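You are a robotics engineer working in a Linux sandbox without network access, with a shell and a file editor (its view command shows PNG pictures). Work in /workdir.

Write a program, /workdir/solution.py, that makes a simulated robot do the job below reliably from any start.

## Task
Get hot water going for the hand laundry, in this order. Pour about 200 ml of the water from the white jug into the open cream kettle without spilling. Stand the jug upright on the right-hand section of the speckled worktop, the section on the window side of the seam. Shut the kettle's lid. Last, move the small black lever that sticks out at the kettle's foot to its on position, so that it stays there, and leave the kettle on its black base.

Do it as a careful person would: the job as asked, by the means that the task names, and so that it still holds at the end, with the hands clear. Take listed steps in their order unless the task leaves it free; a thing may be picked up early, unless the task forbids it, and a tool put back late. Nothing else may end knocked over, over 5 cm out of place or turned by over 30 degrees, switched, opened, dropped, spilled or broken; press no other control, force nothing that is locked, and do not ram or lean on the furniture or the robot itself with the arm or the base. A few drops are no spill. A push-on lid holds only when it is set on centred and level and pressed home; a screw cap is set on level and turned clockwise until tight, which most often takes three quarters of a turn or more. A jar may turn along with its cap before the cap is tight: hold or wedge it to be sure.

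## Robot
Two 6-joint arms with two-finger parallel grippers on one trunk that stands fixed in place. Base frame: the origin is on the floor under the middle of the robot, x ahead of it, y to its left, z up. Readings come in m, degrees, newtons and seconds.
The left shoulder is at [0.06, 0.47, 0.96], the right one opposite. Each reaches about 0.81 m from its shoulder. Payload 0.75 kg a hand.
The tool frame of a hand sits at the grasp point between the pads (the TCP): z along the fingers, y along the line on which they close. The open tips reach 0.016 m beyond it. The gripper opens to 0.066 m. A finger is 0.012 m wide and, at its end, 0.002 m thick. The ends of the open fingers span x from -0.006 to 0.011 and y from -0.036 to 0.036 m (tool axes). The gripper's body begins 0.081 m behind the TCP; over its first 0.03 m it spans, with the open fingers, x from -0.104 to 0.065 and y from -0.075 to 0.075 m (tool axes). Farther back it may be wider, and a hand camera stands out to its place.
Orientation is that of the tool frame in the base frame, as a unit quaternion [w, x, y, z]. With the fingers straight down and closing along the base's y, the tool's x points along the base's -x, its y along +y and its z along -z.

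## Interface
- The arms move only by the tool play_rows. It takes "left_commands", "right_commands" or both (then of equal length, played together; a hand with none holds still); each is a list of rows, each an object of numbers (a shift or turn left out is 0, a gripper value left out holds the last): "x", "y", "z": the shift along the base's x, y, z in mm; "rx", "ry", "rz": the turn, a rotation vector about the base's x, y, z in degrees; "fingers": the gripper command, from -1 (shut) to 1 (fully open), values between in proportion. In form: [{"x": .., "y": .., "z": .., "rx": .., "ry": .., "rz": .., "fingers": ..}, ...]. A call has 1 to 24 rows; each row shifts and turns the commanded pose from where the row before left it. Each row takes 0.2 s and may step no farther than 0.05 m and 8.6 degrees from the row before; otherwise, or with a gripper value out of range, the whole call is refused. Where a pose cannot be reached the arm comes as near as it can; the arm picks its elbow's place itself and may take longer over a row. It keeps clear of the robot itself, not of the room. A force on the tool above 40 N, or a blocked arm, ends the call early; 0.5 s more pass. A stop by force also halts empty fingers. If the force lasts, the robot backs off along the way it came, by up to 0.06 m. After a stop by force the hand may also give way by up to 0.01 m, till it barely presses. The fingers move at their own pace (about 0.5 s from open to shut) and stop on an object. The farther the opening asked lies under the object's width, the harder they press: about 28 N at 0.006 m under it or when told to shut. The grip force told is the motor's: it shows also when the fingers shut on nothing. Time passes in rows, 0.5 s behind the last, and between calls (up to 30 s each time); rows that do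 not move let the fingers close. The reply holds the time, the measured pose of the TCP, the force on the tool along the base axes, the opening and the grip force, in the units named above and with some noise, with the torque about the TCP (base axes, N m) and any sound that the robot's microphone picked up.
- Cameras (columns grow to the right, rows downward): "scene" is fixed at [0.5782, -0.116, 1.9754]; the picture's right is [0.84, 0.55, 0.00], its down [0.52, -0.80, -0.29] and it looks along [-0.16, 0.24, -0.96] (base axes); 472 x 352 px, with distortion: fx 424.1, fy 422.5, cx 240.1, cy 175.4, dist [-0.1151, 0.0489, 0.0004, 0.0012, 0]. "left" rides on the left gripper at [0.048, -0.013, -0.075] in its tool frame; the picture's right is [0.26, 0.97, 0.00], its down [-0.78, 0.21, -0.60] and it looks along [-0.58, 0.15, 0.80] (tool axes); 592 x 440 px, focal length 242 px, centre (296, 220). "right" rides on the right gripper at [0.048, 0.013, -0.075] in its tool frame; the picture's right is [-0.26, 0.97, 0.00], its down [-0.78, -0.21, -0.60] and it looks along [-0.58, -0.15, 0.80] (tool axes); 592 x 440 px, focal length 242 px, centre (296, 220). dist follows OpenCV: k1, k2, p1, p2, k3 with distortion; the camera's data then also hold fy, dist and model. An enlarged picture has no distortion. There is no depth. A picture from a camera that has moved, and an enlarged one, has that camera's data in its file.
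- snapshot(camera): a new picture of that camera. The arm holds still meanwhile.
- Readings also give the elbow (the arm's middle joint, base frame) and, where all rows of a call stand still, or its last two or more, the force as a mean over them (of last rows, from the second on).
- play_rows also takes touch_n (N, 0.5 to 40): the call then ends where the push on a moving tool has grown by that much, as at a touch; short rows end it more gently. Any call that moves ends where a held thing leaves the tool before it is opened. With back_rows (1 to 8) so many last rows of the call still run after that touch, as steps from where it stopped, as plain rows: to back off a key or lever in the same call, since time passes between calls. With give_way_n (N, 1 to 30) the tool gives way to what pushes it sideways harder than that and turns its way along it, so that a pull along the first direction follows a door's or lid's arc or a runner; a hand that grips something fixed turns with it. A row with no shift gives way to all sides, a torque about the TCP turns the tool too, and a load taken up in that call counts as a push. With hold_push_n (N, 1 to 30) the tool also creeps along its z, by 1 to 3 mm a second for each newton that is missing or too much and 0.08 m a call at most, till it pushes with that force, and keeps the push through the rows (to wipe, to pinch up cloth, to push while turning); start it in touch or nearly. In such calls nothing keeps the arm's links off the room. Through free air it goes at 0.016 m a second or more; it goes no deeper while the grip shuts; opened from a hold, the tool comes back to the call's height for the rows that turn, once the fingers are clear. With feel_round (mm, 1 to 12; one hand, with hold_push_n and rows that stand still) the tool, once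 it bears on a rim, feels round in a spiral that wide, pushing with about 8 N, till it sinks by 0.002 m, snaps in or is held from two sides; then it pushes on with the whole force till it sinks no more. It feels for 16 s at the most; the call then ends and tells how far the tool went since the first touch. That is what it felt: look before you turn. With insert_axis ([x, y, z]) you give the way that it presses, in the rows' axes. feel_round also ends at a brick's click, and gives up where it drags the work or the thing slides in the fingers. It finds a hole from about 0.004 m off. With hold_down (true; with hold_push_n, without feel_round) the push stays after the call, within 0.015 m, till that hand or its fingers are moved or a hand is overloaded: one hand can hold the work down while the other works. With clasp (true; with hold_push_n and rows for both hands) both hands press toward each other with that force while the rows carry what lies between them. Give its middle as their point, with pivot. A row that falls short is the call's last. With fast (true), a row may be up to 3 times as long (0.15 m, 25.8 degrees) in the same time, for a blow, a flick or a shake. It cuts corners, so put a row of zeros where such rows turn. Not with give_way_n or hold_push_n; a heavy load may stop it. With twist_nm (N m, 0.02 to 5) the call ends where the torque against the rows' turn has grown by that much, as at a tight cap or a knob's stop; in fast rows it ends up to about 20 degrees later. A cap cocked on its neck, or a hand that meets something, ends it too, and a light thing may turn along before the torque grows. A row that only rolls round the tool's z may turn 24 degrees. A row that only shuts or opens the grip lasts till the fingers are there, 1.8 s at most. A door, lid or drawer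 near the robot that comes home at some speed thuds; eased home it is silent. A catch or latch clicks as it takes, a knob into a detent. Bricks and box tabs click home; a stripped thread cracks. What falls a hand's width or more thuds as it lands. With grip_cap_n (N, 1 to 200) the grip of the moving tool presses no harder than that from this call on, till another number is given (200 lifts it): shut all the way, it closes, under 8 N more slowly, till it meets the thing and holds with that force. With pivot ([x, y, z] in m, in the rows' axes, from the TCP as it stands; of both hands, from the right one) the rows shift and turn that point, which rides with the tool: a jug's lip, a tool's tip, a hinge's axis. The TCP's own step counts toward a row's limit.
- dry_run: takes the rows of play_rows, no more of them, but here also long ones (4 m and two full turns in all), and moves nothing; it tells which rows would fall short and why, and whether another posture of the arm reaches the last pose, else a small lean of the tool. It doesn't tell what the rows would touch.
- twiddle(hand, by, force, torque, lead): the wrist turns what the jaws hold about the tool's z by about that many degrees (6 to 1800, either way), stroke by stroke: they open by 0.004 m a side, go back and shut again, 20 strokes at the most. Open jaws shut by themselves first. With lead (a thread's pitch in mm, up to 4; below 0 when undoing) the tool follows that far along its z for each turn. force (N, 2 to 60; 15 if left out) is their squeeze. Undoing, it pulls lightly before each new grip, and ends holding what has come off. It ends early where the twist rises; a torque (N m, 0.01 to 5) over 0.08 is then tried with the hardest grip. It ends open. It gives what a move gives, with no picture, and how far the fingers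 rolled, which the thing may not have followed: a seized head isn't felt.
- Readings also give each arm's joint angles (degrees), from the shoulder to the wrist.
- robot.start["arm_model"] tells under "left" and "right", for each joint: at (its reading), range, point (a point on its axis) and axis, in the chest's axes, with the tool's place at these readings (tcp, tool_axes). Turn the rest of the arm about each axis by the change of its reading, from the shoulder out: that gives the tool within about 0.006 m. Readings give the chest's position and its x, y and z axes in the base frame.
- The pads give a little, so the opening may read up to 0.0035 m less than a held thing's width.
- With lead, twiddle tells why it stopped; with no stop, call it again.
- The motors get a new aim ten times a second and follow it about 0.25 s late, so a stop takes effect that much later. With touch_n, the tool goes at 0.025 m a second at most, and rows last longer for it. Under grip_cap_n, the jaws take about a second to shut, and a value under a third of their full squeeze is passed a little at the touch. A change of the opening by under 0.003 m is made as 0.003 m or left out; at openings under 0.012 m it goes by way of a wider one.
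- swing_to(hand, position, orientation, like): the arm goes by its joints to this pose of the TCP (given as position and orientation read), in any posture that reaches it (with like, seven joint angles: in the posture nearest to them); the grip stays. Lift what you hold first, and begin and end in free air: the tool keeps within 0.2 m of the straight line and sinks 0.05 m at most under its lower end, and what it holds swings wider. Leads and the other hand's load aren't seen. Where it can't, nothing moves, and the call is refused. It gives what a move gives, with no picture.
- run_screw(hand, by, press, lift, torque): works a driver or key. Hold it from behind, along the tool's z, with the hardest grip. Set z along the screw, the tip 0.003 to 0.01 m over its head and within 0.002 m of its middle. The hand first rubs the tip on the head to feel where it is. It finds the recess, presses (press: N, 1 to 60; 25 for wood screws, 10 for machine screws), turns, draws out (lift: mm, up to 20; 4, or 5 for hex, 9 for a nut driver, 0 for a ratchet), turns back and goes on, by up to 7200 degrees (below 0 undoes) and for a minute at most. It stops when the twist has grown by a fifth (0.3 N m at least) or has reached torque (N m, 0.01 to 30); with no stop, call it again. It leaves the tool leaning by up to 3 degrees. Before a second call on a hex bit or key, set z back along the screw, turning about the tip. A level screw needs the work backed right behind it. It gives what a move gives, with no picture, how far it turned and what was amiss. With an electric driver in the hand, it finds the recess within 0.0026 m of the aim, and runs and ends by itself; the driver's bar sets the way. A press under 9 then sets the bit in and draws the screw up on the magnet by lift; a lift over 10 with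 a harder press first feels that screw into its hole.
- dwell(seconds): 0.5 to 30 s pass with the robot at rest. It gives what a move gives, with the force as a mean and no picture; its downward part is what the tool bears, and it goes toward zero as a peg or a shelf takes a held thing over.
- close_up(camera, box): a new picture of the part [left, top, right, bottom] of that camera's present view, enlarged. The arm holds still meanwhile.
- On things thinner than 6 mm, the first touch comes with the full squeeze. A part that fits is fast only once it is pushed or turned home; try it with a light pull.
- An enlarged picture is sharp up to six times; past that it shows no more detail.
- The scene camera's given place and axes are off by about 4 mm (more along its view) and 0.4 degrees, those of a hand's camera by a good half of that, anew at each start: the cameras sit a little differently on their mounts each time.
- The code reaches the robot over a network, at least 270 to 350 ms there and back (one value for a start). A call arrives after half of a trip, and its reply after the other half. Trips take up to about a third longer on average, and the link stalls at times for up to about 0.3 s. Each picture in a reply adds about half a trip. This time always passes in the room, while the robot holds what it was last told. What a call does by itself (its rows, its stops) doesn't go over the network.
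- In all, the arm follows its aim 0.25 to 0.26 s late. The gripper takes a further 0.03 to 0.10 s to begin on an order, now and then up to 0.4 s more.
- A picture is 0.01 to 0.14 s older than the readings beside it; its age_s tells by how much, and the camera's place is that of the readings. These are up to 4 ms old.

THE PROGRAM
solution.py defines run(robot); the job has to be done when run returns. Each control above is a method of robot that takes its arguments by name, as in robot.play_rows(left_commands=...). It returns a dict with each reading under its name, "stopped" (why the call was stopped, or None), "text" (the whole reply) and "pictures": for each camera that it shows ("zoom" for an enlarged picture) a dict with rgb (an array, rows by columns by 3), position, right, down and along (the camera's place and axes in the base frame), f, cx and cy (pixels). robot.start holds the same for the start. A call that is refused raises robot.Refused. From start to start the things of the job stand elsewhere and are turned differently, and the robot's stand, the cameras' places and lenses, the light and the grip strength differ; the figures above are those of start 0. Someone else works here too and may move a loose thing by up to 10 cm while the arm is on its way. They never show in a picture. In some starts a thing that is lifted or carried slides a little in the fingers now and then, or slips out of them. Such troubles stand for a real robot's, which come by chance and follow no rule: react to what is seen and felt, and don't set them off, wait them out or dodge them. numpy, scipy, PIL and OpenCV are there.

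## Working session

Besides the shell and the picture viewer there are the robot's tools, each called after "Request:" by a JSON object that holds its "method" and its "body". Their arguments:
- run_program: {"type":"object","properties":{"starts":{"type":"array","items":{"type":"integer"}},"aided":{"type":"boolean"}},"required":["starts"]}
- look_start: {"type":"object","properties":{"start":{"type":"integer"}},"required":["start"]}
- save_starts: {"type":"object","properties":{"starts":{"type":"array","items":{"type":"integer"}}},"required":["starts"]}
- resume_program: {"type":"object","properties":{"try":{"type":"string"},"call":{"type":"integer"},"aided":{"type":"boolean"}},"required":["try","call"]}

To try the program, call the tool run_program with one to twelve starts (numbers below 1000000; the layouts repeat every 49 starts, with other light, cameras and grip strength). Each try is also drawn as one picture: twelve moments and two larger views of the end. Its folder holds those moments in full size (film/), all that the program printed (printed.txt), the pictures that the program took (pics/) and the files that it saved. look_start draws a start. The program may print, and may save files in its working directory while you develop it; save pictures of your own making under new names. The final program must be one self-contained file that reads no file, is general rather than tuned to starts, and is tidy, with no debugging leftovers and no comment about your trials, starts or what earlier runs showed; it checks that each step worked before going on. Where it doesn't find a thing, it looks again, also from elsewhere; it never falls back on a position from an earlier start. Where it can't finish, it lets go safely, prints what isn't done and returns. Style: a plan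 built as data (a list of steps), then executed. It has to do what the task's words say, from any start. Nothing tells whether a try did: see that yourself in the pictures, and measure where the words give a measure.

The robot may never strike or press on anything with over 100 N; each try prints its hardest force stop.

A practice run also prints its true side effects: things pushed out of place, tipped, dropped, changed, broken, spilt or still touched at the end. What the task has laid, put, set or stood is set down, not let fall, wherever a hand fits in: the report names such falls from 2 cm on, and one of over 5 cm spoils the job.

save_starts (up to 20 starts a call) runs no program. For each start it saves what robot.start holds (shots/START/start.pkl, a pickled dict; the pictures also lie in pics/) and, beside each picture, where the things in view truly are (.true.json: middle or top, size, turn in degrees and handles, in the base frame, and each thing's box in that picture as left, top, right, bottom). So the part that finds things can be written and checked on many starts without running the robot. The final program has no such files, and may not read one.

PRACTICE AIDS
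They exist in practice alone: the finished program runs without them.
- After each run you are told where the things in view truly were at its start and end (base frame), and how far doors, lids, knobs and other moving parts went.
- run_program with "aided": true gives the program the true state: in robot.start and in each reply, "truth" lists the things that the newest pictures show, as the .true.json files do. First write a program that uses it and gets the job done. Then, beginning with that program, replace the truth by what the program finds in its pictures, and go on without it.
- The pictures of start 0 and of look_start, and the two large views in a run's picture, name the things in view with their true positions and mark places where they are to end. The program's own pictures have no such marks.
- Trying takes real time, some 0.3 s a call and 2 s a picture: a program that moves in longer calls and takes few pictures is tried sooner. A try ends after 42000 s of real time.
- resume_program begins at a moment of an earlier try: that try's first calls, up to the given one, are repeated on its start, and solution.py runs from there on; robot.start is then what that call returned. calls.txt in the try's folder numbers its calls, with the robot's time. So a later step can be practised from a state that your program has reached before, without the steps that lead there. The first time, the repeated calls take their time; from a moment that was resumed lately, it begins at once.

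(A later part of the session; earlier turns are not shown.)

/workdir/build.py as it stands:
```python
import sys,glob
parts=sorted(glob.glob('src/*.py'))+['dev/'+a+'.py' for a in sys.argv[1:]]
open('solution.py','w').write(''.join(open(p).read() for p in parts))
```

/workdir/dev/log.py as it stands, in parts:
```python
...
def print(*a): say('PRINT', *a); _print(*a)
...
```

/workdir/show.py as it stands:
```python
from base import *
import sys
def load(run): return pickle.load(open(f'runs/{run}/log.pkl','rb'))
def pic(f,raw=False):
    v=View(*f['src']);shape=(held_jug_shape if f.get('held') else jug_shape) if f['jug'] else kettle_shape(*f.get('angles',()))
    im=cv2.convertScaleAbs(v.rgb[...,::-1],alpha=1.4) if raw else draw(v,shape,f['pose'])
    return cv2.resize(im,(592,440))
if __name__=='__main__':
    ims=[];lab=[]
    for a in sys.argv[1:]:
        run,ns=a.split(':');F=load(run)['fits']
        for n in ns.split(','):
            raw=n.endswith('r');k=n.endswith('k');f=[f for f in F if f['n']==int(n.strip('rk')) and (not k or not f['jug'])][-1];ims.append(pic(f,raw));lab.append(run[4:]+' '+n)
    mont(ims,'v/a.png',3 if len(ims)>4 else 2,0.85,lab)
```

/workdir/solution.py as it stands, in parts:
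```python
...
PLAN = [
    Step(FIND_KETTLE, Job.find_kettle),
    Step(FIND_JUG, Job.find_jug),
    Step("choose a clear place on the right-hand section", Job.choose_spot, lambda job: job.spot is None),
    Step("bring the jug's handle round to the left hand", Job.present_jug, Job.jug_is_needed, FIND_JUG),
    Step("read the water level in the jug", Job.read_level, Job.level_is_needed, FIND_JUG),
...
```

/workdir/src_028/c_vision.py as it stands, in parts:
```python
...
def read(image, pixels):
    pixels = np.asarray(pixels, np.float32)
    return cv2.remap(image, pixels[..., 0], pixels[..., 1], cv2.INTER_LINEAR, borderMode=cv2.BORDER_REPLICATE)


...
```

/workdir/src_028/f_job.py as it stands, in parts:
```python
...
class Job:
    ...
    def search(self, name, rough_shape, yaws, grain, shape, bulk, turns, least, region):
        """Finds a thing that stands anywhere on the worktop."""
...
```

Request:
{"method": "run_program", "body": {"starts": [981,1031,1083,1135,1186,1238,1289,1340,1391,1442,1493,1544], "aided": true}}

```text
start 981: the program ran to its end; ended at 320 s after 132 calls; force stops 0; side effects: none; picture: runs/029_start981/film.png
truly, at the start (base frame, m): white jug middle [0.551, -0.036, 0.843], turned -41.0 degrees; kettle middle [0.57, 0.196, 0.884], turned -90.0 degrees; wash cupboard worktop top [0.559, -0.062, 0.77], turned -90.0 degrees; kettle lid middle [0.571, 0.174, 1.042], turned to 81.8 degrees (shut 0.0, open 82.0); kettle switch middle [0.473, 0.172, 0.808], turned to 0.0 degrees (shut 0.0, open 14.0)
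truly, at the end (base frame, m): white jug middle [0.424, -0.03, 0.843], turned 99.0 degrees; kettle middle [0.57, 0.196, 0.884], turned -90.0 degrees; wash cupboard worktop top [0.559, -0.062, 0.77], turned -90.0 degrees; kettle lid middle [0.571, 0.224, 0.985], turned to -0.0 degrees (shut 0.0, open 82.0); kettle switch middle [0.474, 0.172, 0.799], turned to 14.0 degrees (shut 0.0, open 14.0); bar of soap middle [0.398, 0.745, 0.824], turned -90.0 degrees
truly, parts that move: kettle lid turns from 0 (shut) to 82 (open) degrees: 81.8 at the start, -0 to 81.8 on the way, -0 at the end; kettle switch turns from 0 (shut) to 14 (open) degrees: 0 at the start, 0 to 14 on the way, 14 at the end; wash cupboard drawer slides from 0 (shut) to 415 (open) mm: 0 at the start, 0 to 0 on the way, 0 at the end; shower gel bottle flip lid turns from 0 (shut) to 150 (open) degrees: -0 at the start, -0 to -0 on the way, -0 at the end; shampoo bottle flip lid turns from 0 (shut) to 150 (open) degrees: -0 at the start, -0 to -0 on the way, -0 at the end; top drawer unit drawer slides from 0 (shut) to 415 (open) mm: 0 at the start, 0 to 0 on the way, 0 at the end; spray bottle trigger turns from 0 (shut) to 20 (open) degrees: -0 at the start, -0 to -0 on the way, -0 at the end
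Done: 193 ml poured, jug stood down, lid shut, kettle on.
ml 276 83

start 1031: the program ran to its end; ended at 321 s after 132 calls; force stops 0; side effects: none; picture: runs/029_start1031/film.png
truly, at the start (base frame, m): white jug middle [0.36, 0.006, 0.843], turned 69.0 degrees; kettle middle [0.57, 0.196, 0.884], turned -90.0 degrees; wash cupboard worktop top [0.559, -0.062, 0.77], turned -90.0 degrees; kettle lid middle [0.571, 0.174, 1.042], turned to 81.8 degrees (shut 0.0, open 82.0); kettle switch middle [0.473, 0.172, 0.808], turned to 0.0 degrees (shut 0.0, open 14.0)
truly, at the end (base frame, m): white jug middle [0.419, -0.033, 0.843], turned 96.0 degrees; kettle middle [0.57, 0.196, 0.884], turned -90.0 degrees; wash cupboard worktop top [0.559, -0.062, 0.77], turned -90.0 degrees; kettle lid middle [0.571, 0.224, 0.985], turned to -0.0 degrees (shut 0.0, open 82.0); kettle switch middle [0.475, 0.173, 0.799], turned to 14.0 degrees (shut 0.0, open 14.0); bar of soap middle [0.398, 0.745, 0.824], turned -90.0 degrees
truly, parts that move: kettle lid turns from 0 (shut) to 82 (open) degrees: 81.8 at the start, -0 to 81.8 on the way, -0 at the end; kettle switch turns from 0 (shut) to 14 (open) degrees: 0 at the start, 0 to 14 on the way, 14 at the end; wash cupboard drawer slides from 0 (shut) to 415 (open) mm: 0 at the start, 0 to 0 on the way, 0 at the end; shampoo bottle flip lid turns from 0 (shut) to 150 (open) degrees: -0 at the start, -0 to -0 on the way, -0 at the end; shower gel bottle flip lid turns from 0 (shut) to 150 (open) degrees: -0 at the start, -0 to -0 on the way, -0 at the end; spray bottle trigger turns from 0 (shut) to 20 (open) degrees: -0 at the start, -0 to -0 on the way, -0 at the end; top drawer unit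 drawer slides from 0 (shut) to 415 (open) mm: 0 at the start, 0 to 0 on the way, 0 at the end; second drawer unit drawer slides from 0 (shut) to 415 (open) mm: 0 at the start, 0 to 0 on the way, 0 at the end
Done: 191 ml poured, jug stood down, lid shut, kettle on.
ml 265 74

start 1083: the program ran to its end; ended at 357 s after 150 calls; force stops 0; side effects: none; picture: runs/029_start1083/film.png
truly, at the start (base frame, m): white jug middle [0.358, 0.018, 0.843], turned 91.0 degrees; kettle middle [0.57, 0.246, 0.884], turned -90.0 degrees; wash cupboard worktop top [0.559, -0.012, 0.77], turned -90.0 degrees; kettle lid middle [0.571, 0.224, 1.042], turned to 81.8 degrees (shut 0.0, open 82.0); kettle switch middle [0.473, 0.222, 0.808], turned to 0.0 degrees (shut 0.0, open 14.0)
truly, at the end (base frame, m): white jug middle [0.446, 0.001, 0.843], turned 94.0 degrees; kettle middle [0.57, 0.246, 0.884], turned -90.0 degrees; wash cupboard worktop top [0.559, -0.012, 0.77], turned -90.0 degrees; kettle lid middle [0.571, 0.274, 0.985], turned to -0.0 degrees (shut 0.0, open 82.0); kettle switch middle [0.474, 0.222, 0.799], turned to 14.0 degrees (shut 0.0, open 14.0)
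truly, parts that move: kettle lid turns from 0 (shut) to 82 (open) degrees: 81.8 at the start, -0 to 81.8 on the way, -0 at the end; kettle switch turns from 0 (shut) to 14 (open) degrees: 0 at the start, 0 to 14 on the way, 14 at the end; wash cupboard drawer slides from 0 (shut) to 415 (open) mm: 0 at the start, 0 to 0 on the way, 0 at the end; top drawer unit drawer slides from 0 (shut) to 415 (open) mm: 0 at the start, 0 to 0 on the way, 0 at the end; shampoo bottle flip lid turns from 0 (shut) to 150 (open) degrees: -0 at the start, -0 to -0 on the way, -0 at the end; spray bottle trigger turns from 0 (shut) to 20 (open) degrees: -0 at the start, -0 to -0 on the way, -0 at the end
Could not take the jug by its handle: the fingers did not close on the jug as they should
Done: 201 ml poured, jug stood down, lid shut, kettle on.
ml 283 82

start 1135: the program ran to its end; ended at 322 s after 139 calls; force stops 0; side effects: none; picture: runs/029_start1135/film.png
truly, at the start (base frame, m): white jug middle [0.434, -0.036, 0.843], turned -44.0 degrees; kettle middle [0.57, 0.196, 0.884], turned -90.0 degrees; wash cupboard worktop top [0.559, -0.062, 0.77], turned -90.0 degrees; kettle lid middle [0.571, 0.174, 1.042], turned to 81.8 degrees (shut 0.0, open 82.0); kettle switch middle [0.473, 0.172, 0.808], turned to 0.0 degrees (shut 0.0, open 14.0)
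truly, at the end (base frame, m): white jug middle [0.429, -0.04, 0.843], turned 82.0 degrees; kettle middle [0.57, 0.196, 0.884], turned -90.0 degrees; wash cupboard worktop top [0.559, -0.062, 0.77], turned -90.0 degrees; kettle lid middle [0.571, 0.224, 0.985], turned to -0.0 degrees (shut 0.0, open 82.0); kettle switch middle [0.475, 0.173, 0.799], turned to 14.0 degrees (shut 0.0, open 14.0); bar of soap middle [0.398, 0.745, 0.824], turned -90.0 degrees
truly, parts that move: kettle lid turns from 0 (shut) to 82 (open) degrees: 81.8 at the start, -0 to 81.8 on the way, -0 at the end; kettle switch turns from 0 (shut) to 14 (open) degrees: 0 at the start, 0 to 14 on the way, 14 at the end; wash cupboard drawer slides from 0 (shut) to 415 (open) mm: 0 at the start, 0 to 0 on the way, 0 at the end; shampoo bottle flip lid turns from 0 (shut) to 150 (open) degrees: -0 at the start, -0 to -0 on the way, -0 at the end; shower gel bottle flip lid turns from 0 (shut) to 150 (open) degrees: -0 at the start, -0 to -0 on the way, -0 at the end; spray bottle trigger turns from 0 (shut) to 20 (open) degrees: -0 at the start, -0 to -0 on the way, -0 at the end; top drawer unit drawer slides from 0 (shut) to 415 (open) mm: 0 at the start, 0 to 0 on the way, 0 at the end
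Done: 198 ml poured, jug stood down, lid shut, kettle on.
ml 255 57

start 1186: the program ran to its end; ended at 331 s after 141 calls; force stops 0; side effects: none; picture: runs/029_start1186/film.png
truly, at the start (base frame, m): white jug middle [0.335, 0.014, 0.843], turned 9.0 degrees; kettle middle [0.52, 0.196, 0.884], turned -90.0 degrees; wash cupboard worktop top [0.509, -0.062, 0.77], turned -90.0 degrees; kettle lid middle [0.521, 0.174, 1.042], turned to 81.8 degrees (shut 0.0, open 82.0); kettle switch middle [0.423, 0.172, 0.808], turned to 0.0 degrees (shut 0.0, open 14.0); body butter jar middle [0.69, 0.23, 1.395], turned -90.0 degrees
truly, at the end (base frame, m): white jug middle [0.446, -0.039, 0.843], turned 103.0 degrees; kettle middle [0.52, 0.196, 0.884], turned -90.0 degrees; wash cupboard worktop top [0.509, -0.062, 0.77], turned -90.0 degrees; kettle lid middle [0.521, 0.224, 0.985], turned to -0.0 degrees (shut 0.0, open 82.0); kettle switch middle [0.425, 0.172, 0.799], turned to 14.0 degrees (shut 0.0, open 14.0); spray bottle trigger middle [0.677, 0.474, 0.995], turned to -0.0 degrees (shut 0.0, open 20.0); bar of soap middle [0.348, 0.745, 0.824], turned -90.0 degrees; lid middle [0.7, 0.56, 0.971], turned -90.0 degrees; soap dish middle [0.348, 0.745, 0.812], turned -90.0 degrees
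truly, parts that move: kettle lid turns from 0 (shut) to 82 (open) degrees: 81.8 at the start, -0 to 81.8 on the way, -0 at the end; kettle switch turns from 0 (shut) to 14 (open) degrees: 0 at the start, 0 to 14 on the way, 14 at the end; spray bottle trigger turns from 0 (shut) to 20 (open) degrees: -0 at the start, -0 to -0 on the way, -0 at the end; wash cupboard drawer slides from 0 (shut) to 415 (open) mm: 0 at the start, 0 to 0 on the way, 0 at the end; shampoo bottle flip lid turns from 0 (shut) to 150 (open) degrees: -0 at the start, -0 to -0 on the way, -0 at the end; shower gel bottle flip lid turns from 0 (shut) to 150 (open) degrees: -0 at the start, -0 to -0 on the way, -0 at the end; top drawer unit drawer slides from 0 (shut) to 415 (open) mm: 0 at the start, 0 to 0 on the way, 0 at the end; second drawer unit drawer slides from 0 (shut) to 415 (open) mm: 0 at the start, 0 to 0 on the way, 0 at the end
Done: 201 ml poured, jug stood down, lid shut, kettle on.
ml 291 90

start 1238: the program ran to its end; ended at 330 s after 137 calls; force stops 0; side effects: none; picture: runs/029_start1238/film.png
truly, at the start (base frame, m): white jug middle [0.385, 0.005, 0.843], turned -14.0 degrees; kettle middle [0.52, 0.246, 0.884], turned -90.0 degrees; wash cupboard worktop top [0.509, -0.012, 0.77], turned -90.0 degrees; kettle lid middle [0.521, 0.224, 1.042], turned to 81.8 degrees (shut 0.0, open 82.0); kettle switch middle [0.423, 0.222, 0.808], turned to 0.0 degrees (shut 0.0, open 14.0); body butter jar middle [0.69, 0.28, 1.395], turned -90.0 degrees; nail brush middle [0.69, 0.195, 1.387], turned -10.0 degrees; lid middle [0.69, 0.28, 1.418], turned -90.0 degrees
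truly, at the end (base frame, m): white jug middle [0.412, 0.009, 0.843], turned 100.0 degrees; kettle middle [0.52, 0.246, 0.884], turned -90.0 degrees; wash cupboard worktop top [0.509, -0.012, 0.77], turned -90.0 degrees; kettle lid middle [0.521, 0.274, 0.985], turned to -0.0 degrees (shut 0.0, open 82.0); kettle switch middle [0.424, 0.222, 0.799], turned to 14.0 degrees (shut 0.0, open 14.0); spray bottle trigger middle [0.677, 0.524, 0.995], turned to -0.0 degrees (shut 0.0, open 20.0)
truly, parts that move: kettle lid turns from 0 (shut) to 82 (open) degrees: 81.8 at the start, -0 to 81.8 on the way, -0 at the end; kettle switch turns from 0 (shut) to 14 (open) degrees: 0 at the start, 0 to 14 on the way, 14 at the end; spray bottle trigger turns from 0 (shut) to 20 (open) degrees: -0 at the start, -0 to -0 on the way, -0 at the end; wash cupboard drawer slides from 0 (shut) to 415 (open) mm: 0 at the start, 0 to 0 on the way, 0 at the end; shampoo bottle flip lid turns from 0 (shut) to 150 (open) degrees: -0 at the start, -0 to -0 on the way, -0 at the end; shower gel bottle flip lid turns from 0 (shut) to 150 (open) degrees: -0 at the start, -0 to -0 on the way, -0 at the end; top drawer unit drawer slides from 0 (shut) to 415 (open) mm: 0 at the start, 0 to 0 on the way, 0 at the end
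Done: 201 ml poured, jug stood down, lid shut, kettle on.
ml 258 57

start 1289: the program ran to its end; ended at 444 s after 198 calls; force stops 0; side effects: none; picture: runs/029_start1289/film.png
truly, at the start (base frame, m): white jug middle [0.604, -0.015, 0.843], turned -87.0 degrees; kettle middle [0.57, 0.196, 0.884], turned -90.0 degrees; wash cupboard worktop top [0.559, -0.062, 0.77], turned -90.0 degrees; kettle lid middle [0.571, 0.174, 1.042], turned to 81.8 degrees (shut 0.0, open 82.0); kettle switch middle [0.473, 0.172, 0.808], turned to 0.0 degrees (shut 0.0, open 14.0)
truly, at the end (base frame, m): white jug middle [0.453, -0.036, 0.843], turned 95.0 degrees; kettle middle [0.57, 0.196, 0.884], turned -90.0 degrees; wash cupboard worktop top [0.559, -0.062, 0.77], turned -90.0 degrees; kettle lid middle [0.571, 0.224, 0.985], turned to -0.0 degrees (shut 0.0, open 82.0); kettle switch middle [0.475, 0.173, 0.799], turned to 14.0 degrees (shut 0.0, open 14.0); bar of soap middle [0.398, 0.745, 0.824], turned -90.0 degrees
truly, parts that move: kettle lid turns from 0 (shut) to 82 (open) degrees: 81.8 at the start, -0 to 81.8 on the way, -0 at the end; kettle switch turns from 0 (shut) to 14 (open) degrees: 0 at the start, 0 to 14 on the way, 14 at the end; shampoo bottle flip lid turns from 0 (shut) to 150 (open) degrees: -0 at the start, -0 to -0 on the way, -0 at the end; wash cupboard drawer slides from 0 (shut) to 415 (open) mm: 0 at the start, 0 to 0 on the way, 0 at the end; shower gel bottle flip lid turns from 0 (shut) to 150 (open) degrees: -0 at the start, -0 to -0 on the way, -0 at the end; top drawer unit drawer slides from 0 (shut) to 415 (open) mm: 0 at the start, 0 to 0 on the way, 0 at the end; spray bottle trigger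 turns from 0 (shut) to 20 (open) degrees: -0 at the start, -0 to -0 on the way, -0 at the end; second drawer unit drawer slides from 0 (shut) to 415 (open) mm: 0 at the start, 0 to 0 on the way, 0 at the end
Could not take the jug by its handle: the fingers did not close on the jug as they should
Done: 196 ml poured, jug stood down, lid shut, kettle on.
ml 249 53

start 1340: the program ran to its end; ended at 310 s after 131 calls; force stops 0; side effects: none; picture: runs/029_start1340/film.png
truly, at the start (base frame, m): white jug middle [0.385, -0.061, 0.843], turned -143.0 degrees; kettle middle [0.57, 0.196, 0.884], turned -90.0 degrees; wash cupboard worktop top [0.559, -0.062, 0.77], turned -90.0 degrees; kettle lid middle [0.571, 0.174, 1.042], turned to 81.8 degrees (shut 0.0, open 82.0); kettle switch middle [0.473, 0.172, 0.808], turned to 0.0 degrees (shut 0.0, open 14.0)
truly, at the end (base frame, m): white jug middle [0.418, -0.046, 0.843], turned 95.0 degrees; kettle middle [0.57, 0.196, 0.884], turned -90.0 degrees; wash cupboard worktop top [0.559, -0.062, 0.77], turned -90.0 degrees; kettle lid middle [0.571, 0.224, 0.985], turned to -0.0 degrees (shut 0.0, open 82.0); kettle switch middle [0.474, 0.173, 0.799], turned to 14.0 degrees (shut 0.0, open 14.0); bar of soap middle [0.398, 0.745, 0.824], turned -90.0 degrees
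truly, parts that move: kettle lid turns from 0 (shut) to 82 (open) degrees: 81.8 at the start, -0 to 81.8 on the way, -0 at the end; kettle switch turns from 0 (shut) to 14 (open) degrees: 0 at the start, 0 to 14 on the way, 14 at the end; shampoo bottle flip lid turns from 0 (shut) to 150 (open) degrees: -0 at the start, -0 to -0 on the way, -0 at the end; shower gel bottle flip lid turns from 0 (shut) to 150 (open) degrees: -0 at the start, -0 to -0 on the way, -0 at the end; wash cupboard drawer slides from 0 (shut) to 415 (open) mm: 0 at the start, 0 to 0 on the way, 0 at the end; top drawer unit drawer slides from 0 (shut) to 415 (open) mm: 0 at the start, 0 to 0 on the way, 0 at the end; spray bottle trigger turns from 0 (shut) to 20 (open) degrees: -0 at the start, -0 to -0 on the way, -0 at the end; second drawer unit drawer slides from 0 (shut) to 415 (open) mm: 0 at the start, 0 to 0 on the way, 0 at the end
Done: 197 ml poured, jug stood down, lid shut, kettle on.
ml 268 71

start 1391: the program ran to its end; ended at 328 s after 141 calls; force stops 0; side effects: none; picture: runs/029_start1391/film.png
truly, at the start (base frame, m): white jug middle [0.354, 0.012, 0.843], turned -144.0 degrees; kettle middle [0.52, 0.246, 0.884], turned -90.0 degrees; wash cupboard worktop top [0.509, -0.012, 0.77], turned -90.0 degrees; kettle lid middle [0.521, 0.224, 1.042], turned to 81.8 degrees (shut 0.0, open 82.0); kettle switch middle [0.423, 0.222, 0.808], turned to 0.0 degrees (shut 0.0, open 14.0); body butter jar middle [0.69, 0.28, 1.395], turned -90.0 degrees; nail brush middle [0.69, 0.195, 1.387], turned -10.0 degrees; lid middle [0.69, 0.28, 1.418], turned -90.0 degrees
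truly, at the end (base frame, m): white jug middle [0.419, 0.005, 0.843], turned 98.0 degrees; kettle middle [0.52, 0.246, 0.884], turned -90.0 degrees; wash cupboard worktop top [0.509, -0.012, 0.77], turned -90.0 degrees; kettle lid middle [0.521, 0.274, 0.985], turned to -0.0 degrees (shut 0.0, open 82.0); kettle switch middle [0.425, 0.222, 0.799], turned to 14.0 degrees (shut 0.0, open 14.0); spray bottle trigger middle [0.677, 0.524, 0.995], turned to -0.0 degrees (shut 0.0, open 20.0)
truly, parts that move: kettle lid turns from 0 (shut) to 82 (open) degrees: 81.8 at the start, -0 to 81.8 on the way, -0 at the end; kettle switch turns from 0 (shut) to 14 (open) degrees: 0 at the start, 0 to 14 on the way, 14 at the end; spray bottle trigger turns from 0 (shut) to 20 (open) degrees: -0 at the start, -0 to -0 on the way, -0 at the end; shampoo bottle flip lid turns from 0 (shut) to 150 (open) degrees: -0 at the start, -0 to -0 on the way, -0 at the end; wash cupboard drawer slides from 0 (shut) to 415 (open) mm: 0 at the start, 0 to 0 on the way, 0 at the end; top drawer unit drawer slides from 0 (shut) to 415 (open) mm: 0 at the start, 0 to 0 on the way, 0 at the end
Done: 206 ml poured, jug stood down, lid shut, kettle on.
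ml 276 70

start 1442: the program ran to its end; ended at 321 s after 137 calls; force stops 0; side effects: none; picture: runs/029_start1442/film.png
truly, at the start (base frame, m): white jug middle [0.354, 0.068, 0.843], turned 163.0 degrees; kettle middle [0.57, 0.196, 0.884], turned -90.0 degrees; wash cupboard worktop top [0.559, -0.062, 0.77], turned -90.0 degrees; kettle lid middle [0.571, 0.174, 1.042], turned to 81.8 degrees (shut 0.0, open 82.0); kettle switch middle [0.473, 0.172, 0.808], turned to 0.0 degrees (shut 0.0, open 14.0)
truly, at the end (base frame, m): white jug middle [0.443, -0.039, 0.843], turned 94.0 degrees; kettle middle [0.57, 0.196, 0.884], turned -90.0 degrees; wash cupboard worktop top [0.559, -0.062, 0.77], turned -90.0 degrees; kettle lid middle [0.571, 0.224, 0.985], turned to -0.0 degrees (shut 0.0, open 82.0); kettle switch middle [0.475, 0.173, 0.799], turned to 14.0 degrees (shut 0.0, open 14.0); bar of soap middle [0.398, 0.745, 0.824], turned -90.0 degrees
truly, parts that move: kettle lid turns from 0 (shut) to 82 (open) degrees: 81.8 at the start, -0 to 81.8 on the way, -0 at the end; kettle switch turns from 0 (shut) to 14 (open) degrees: 0 at the start, 0 to 14 on the way, 14 at the end; wash cupboard drawer slides from 0 (shut) to 415 (open) mm: 0 at the start, 0 to 0 on the way, 0 at the end; shower gel bottle flip lid turns from 0 (shut) to 150 (open) degrees: -0 at the start, -0 to -0 on the way, -0 at the end; shampoo bottle flip lid turns from 0 (shut) to 150 (open) degrees: -0 at the start, -0 to -0 on the way, -0 at the end; spray bottle trigger turns from 0 (shut) to 20 (open) degrees: -0 at the start, -0 to -0 on the way, -0 at the end; top drawer unit drawer slides from 0 (shut) to 415 (open) mm: 0 at the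 start, 0 to 0 on the way, 0 at the end
Done: 201 ml poured, jug stood down, lid shut, kettle on.
ml 272 71

start 1493: the program ran to its end; ended at 309 s after 132 calls; force stops 0; side effects: none; picture: runs/029_start1493/film.png
truly, at the start (base frame, m): white jug middle [0.525, -0.041, 0.843], turned 82.0 degrees; kettle middle [0.57, 0.196, 0.884], turned -90.0 degrees; wash cupboard worktop top [0.559, -0.062, 0.77], turned -90.0 degrees; kettle lid middle [0.571, 0.174, 1.042], turned to 81.8 degrees (shut 0.0, open 82.0); kettle switch middle [0.473, 0.172, 0.808], turned to 0.0 degrees (shut 0.0, open 14.0)
truly, at the end (base frame, m): white jug middle [0.41, -0.036, 0.843], turned 96.0 degrees; kettle middle [0.57, 0.196, 0.884], turned -90.0 degrees; wash cupboard worktop top [0.559, -0.062, 0.77], turned -90.0 degrees; kettle lid middle [0.571, 0.224, 0.985], turned to -0.0 degrees (shut 0.0, open 82.0); kettle switch middle [0.474, 0.173, 0.799], turned to 14.0 degrees (shut 0.0, open 14.0); bar of soap middle [0.398, 0.745, 0.824], turned -90.0 degrees
truly, parts that move: kettle lid turns from 0 (shut) to 82 (open) degrees: 81.8 at the start, -0 to 81.8 on the way, -0 at the end; kettle switch turns from 0 (shut) to 14 (open) degrees: 0 at the start, 0 to 14 on the way, 14 at the end; shampoo bottle flip lid turns from 0 (shut) to 150 (open) degrees: -0 at the start, -0 to -0 on the way, -0 at the end; shower gel bottle flip lid turns from 0 (shut) to 150 (open) degrees: -0 at the start, -0 to -0 on the way, -0 at the end; wash cupboard drawer slides from 0 (shut) to 415 (open) mm: 0 at the start, 0 to 0 on the way, 0 at the end; spray bottle trigger turns from 0 (shut) to 20 (open) degrees: -0 at the start, -0 to -0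 on the way, -0 at the end; top drawer unit drawer slides from 0 (shut) to 415 (open) mm: 0 at the start, 0 to 0 on the way, 0 at the end
Done: 204 ml poured, jug stood down, lid shut, kettle on.
ml 257 53

start 1544: the program ran to its end; ended at 338 s after 139 calls; force stops 0; side effects: none; picture: runs/029_start1544/film.png
truly, at the start (base frame, m): white jug middle [0.521, 0.031, 0.843], turned -25.0 degrees; kettle middle [0.52, 0.246, 0.884], turned -90.0 degrees; wash cupboard worktop top [0.509, -0.012, 0.77], turned -90.0 degrees; kettle lid middle [0.521, 0.224, 1.042], turned to 81.8 degrees (shut 0.0, open 82.0); kettle switch middle [0.423, 0.222, 0.808], turned to 0.0 degrees (shut 0.0, open 14.0); body butter jar middle [0.69, 0.28, 1.395], turned -90.0 degrees
truly, at the end (base frame, m): white jug middle [0.427, 0.01, 0.843], turned 100.0 degrees; kettle middle [0.52, 0.246, 0.884], turned -90.0 degrees; wash cupboard worktop top [0.509, -0.012, 0.77], turned -90.0 degrees; kettle lid middle [0.521, 0.274, 0.985], turned to -0.0 degrees (shut 0.0, open 82.0); kettle switch middle [0.425, 0.222, 0.799], turned to 14.0 degrees (shut 0.0, open 14.0); spray bottle trigger middle [0.677, 0.524, 0.995], turned to -0.0 degrees (shut 0.0, open 20.0)
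truly, parts that move: kettle lid turns from 0 (shut) to 82 (open) degrees: 81.8 at the start, -0 to 81.8 on the way, -0 at the end; kettle switch turns from 0 (shut) to 14 (open) degrees: 0 at the start, 0 to 14 on the way, 14 at the end; spray bottle trigger turns from 0 (shut) to 20 (open) degrees: -0 at the start, -0 to -0 on the way, -0 at the end; shampoo bottle flip lid turns from 0 (shut) to 150 (open) degrees: -0 at the start, -0 to -0 on the way, -0 at the end; wash cupboard drawer slides from 0 (shut) to 415 (open) mm: 0 at the start, 0 to 0 on the way, 0 at the end; top drawer unit drawer slides from 0 (shut) to 415 (open) mm: 0 at the start, 0 to 0 on the way, 0 at the end
Done: 200 ml poured, jug stood down, lid shut, kettle on.
ml 257 57
```

```bash
cd /workdir; python gauge.py $(ls runs | grep ^029); python - <<'EOF'
import glob,re
for f in sorted(glob.glob('/workdir/runs/029*/dev.txt')):
    t=open(f).read()
    print(f.split('/')[-2], 'held',re.findall(r'match held .*? all ([\d.]+)',t), 'w',re.findall(r"\['grip', 'close_in'\].* w ([\d.]+)",t), re.search(r'match held (\[.*?\])',t)[1])
EOF
grep -h "seized\|let go\| watch " runs/029_start1135/dev.txt | cut -c1-170
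```

```text
029_start1031 [(33.8, 637), (34.3, 632)]
029_start1083 [(34.1, 636), (34.2, 633)]
029_start1135 [(34.1, 638), (33.9, 643)]
029_start1186 [(34.1, 641), (34.2, 643)]
029_start1238 [(40.5, 647), (34.1, 645)]
029_start1289 [(34.4, 637), (33.7, 643)]
029_start1340 [(38.7, 636), (34.3, 636)]
029_start1391 [(33.7, 655), (33.9, 652)]
029_start1442 [(34.3, 641), (34.2, 640)]
029_start1493 [(34.4, 643), (34.2, 645)]
029_start1544 [(33.8, 640), (34.4, 634)]
029_start981 [(34.2, 634), (33.8, 641)]
029_start1031 held ['0.95', '0.95', '0.93', '0.91', '0.89', '0.90', '0.94'] w ['0.0054', '0.0078'] [10.7  4.5 11.1  4.  -0.1 -1.4]
029_start1083 held ['0.97', '0.91', '0.91', '0.91', '0.91', '0.88', '0.88', '0.92'] w ['0.0063', '0.0159', '0.007'] [-9.2  4.2 13.   3.8  0.8 -1.3]
029_start1135 held ['0.95', '0.94', '0.93', '0.93', '0.90', '0.88', '0.97'] w ['0.0042', '0.0087'] [ 4.2 22.3  4.9  3.3  0.7 -0.9]
029_start1186 held ['0.94', '0.93', '0.90', '0.92', '0.94', '0.91', '0.96'] w ['0.0045', '0.0085'] [-11.7   6.4   3.9   3.1   1.7  -0.5]
029_start1238 held ['0.96', '0.93', '0.94', '0.92', '0.89', '0.89', '0.96'] w ['0.0043', '0.0078'] [ 6.3 12.2  3.6  3.   0.8 -0.8]
029_start1289 held ['0.97', '0.94', '0.95', '0.94', '0.94', '0.94', '0.97'] w ['0.0099', '0.0049', '0.016', '0.0077'] [-21.3  -1.1  -1.    3.7   1.7  -0.7]
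029_start1340 held ['0.98', '0.89', '0.84', '0.85', '0.90', '0.88', '0.91'] w ['0.0048', '0.0074'] [19.1 16.1 19.4  5.4 -1.3 -3. ]
029_start1391 held ['0.97', '0.95', '0.95', '0.96', '0.95', '0.94', '0.96'] w ['0.0058', '0.0089'] [-7.4 14.1  6.3  2.   3.1  0.6]
029_start1442 held ['0.96', '0.94', '0.89', '0.90', '0.91', '0.91', '0.93'] w ['0.0059', '0.0074'] [-4.7 -2.2  7.2  3.1 -0.  -1.2]
029_start1493 held ['0.98', '0.96', '0.95', '0.91', '0.94', '0.91', '0.93', '0.95'] w ['0.0047', '0.0079'] [21.4 27.   6.9  7.7  0.2 -3.1]
029_start1544 held ['0.97', '0.95', '0.95', '0.94', '0.94', '0.91', '0.91', '0.97'] w ['0.0048', '0.0084'] [-7.1 11.2  5.4  3.5  0.7 -1.1]
029_start981 held ['0.97', '0.92', '0.89', '0.89', '0.93', '0.89', '0.94'] w ['0.0058', '0.008'] [10.9 13.5  2.7  5.  -2.  -2.9]
17 seized r p [393. -78. 903.] lag [-2.6 -1.9 -1.  -1.1  0.   0.2] w 0.0042 ([0.433, -0.043, 0.843], -47.0, 0, [0.77, 0.916])
38 let go ([0.436, -0.047, 0.843], 84.0, 0, [0.77, 0.915])
60 seized l p [442.  13. 893.] lag [-3.   2.4  0.3 -0.7  1.1 -0.9] w 0.0087 ([0.436, -0.046, 0.843], 82.0, 0, [0.77, 0.915])
70 watch 34.6 est [0.454 0.394 1.035] 128 34.6 true ([0.449, 0.39, 1.034], 129.0, 35, [0.928, 1.139]) l p [ 438.  401. 1099.] lag [-4.1  1.6 -5.9  0.1  2.5 -0.3] w 0.0076
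72 watch 45.6 est [0.473 0.355 1.044] 130 45.6 true ([0.468, 0.35, 1.043], 131.0, 45, [0.935, 1.151]) l p [ 468.  350. 1110.] lag [-1.9  2.5 -5.6 -0.6  2.2 -0.2] w 0.0076
74 watch 55.7 est [0.484 0.339 1.044] 131 55.7 true ([0.478, 0.335, 1.043], 132.0, 56, [0.935, 1.151]) l p [ 488.  324. 1108.] lag [-1.5  2.2 -6.9 -0.6  2.   0.1] w 0.007
77 watch 55.7 est [0.484 0.339 1.045] 131 55.7 true ([0.479, 0.335, 1.043], 132.0, 56, [0.935, 1.151]) l p [ 488.  324. 1108.] lag [-1.5  2.2 -6.9 -0.6  2.   0.1] w 0.007
81 watch 76.0 est [0.498 0.319 1.066] 132 76.0 true ([0.492, 0.314, 1.065], 137.0, 76, [0.968, 1.162]) l p [ 520.  286. 1118.] lag [-1.6  0.9 -5.  -0.4  1.5  0.3] w 0.007
83 watch 76.1 est [0.498 0.319 1.066] 132 76.1 true ([0.492, 0.314, 1.065], 137.0, 76, [0.969, 1.162]) l p [ 520.  286. 1118.] lag [-1.6  0.9 -5.  -0.4  1.5  0.3] w 0.007
85 watch 35.9 est [0.464 0.37  1.042] 129 35.9 true ([0.458, 0.365, 1.041], 129.0, 36, [0.932, 1.149]) l p [ 448.  373. 1107.] lag [ 1.  -3.5 -9.3  1.   2.6 -0.2] w 0.007
101 let go ([0.429, -0.04, 0.843], 82.0, 0, [0.77, 0.915])
```

```bash
cd /workdir && python - <<'EOF'
p='src/a_geom.py';s=open(p).read()
if not s.startswith('"""'):
    open(p,'w').write('''"""Pours about 200 ml from the jug into the kettle, stands the jug down, shuts the lid and switches the kettle on.

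The things are found by fitting their shapes to the edges in the pictures. The steps are listed in PLAN, at the end.
"""
'''+s)
EOF
python build.py; python -c "import solution; print(len(solution.PLAN))"; awk 'length>120' solution.py; grep -n "open(\|pickle\|truth\|print(" solution.py; grep -n "#" solution.py | grep -v -- "-----"; md5sum solution.py; cp solution.py sol_030.py
```

```text
14
1098:    def check_open(self):
1219:            print(f"Could not get clear: {trouble}")
1234:            print(f"Could not {step.name}: {trouble}")
1237:                print("Not done: " + "; ".join(names[at:]))
1240:    print(f"Done: {job.first_ml - job.now_ml:.0f} ml poured, jug stood down, lid shut, kettle on.")
72:# Each has its origin on the worktop under the body's axis and its x axis toward the handle.
d253916554ab1a7aa8eeb1e380c4c0b5  solution.py
```

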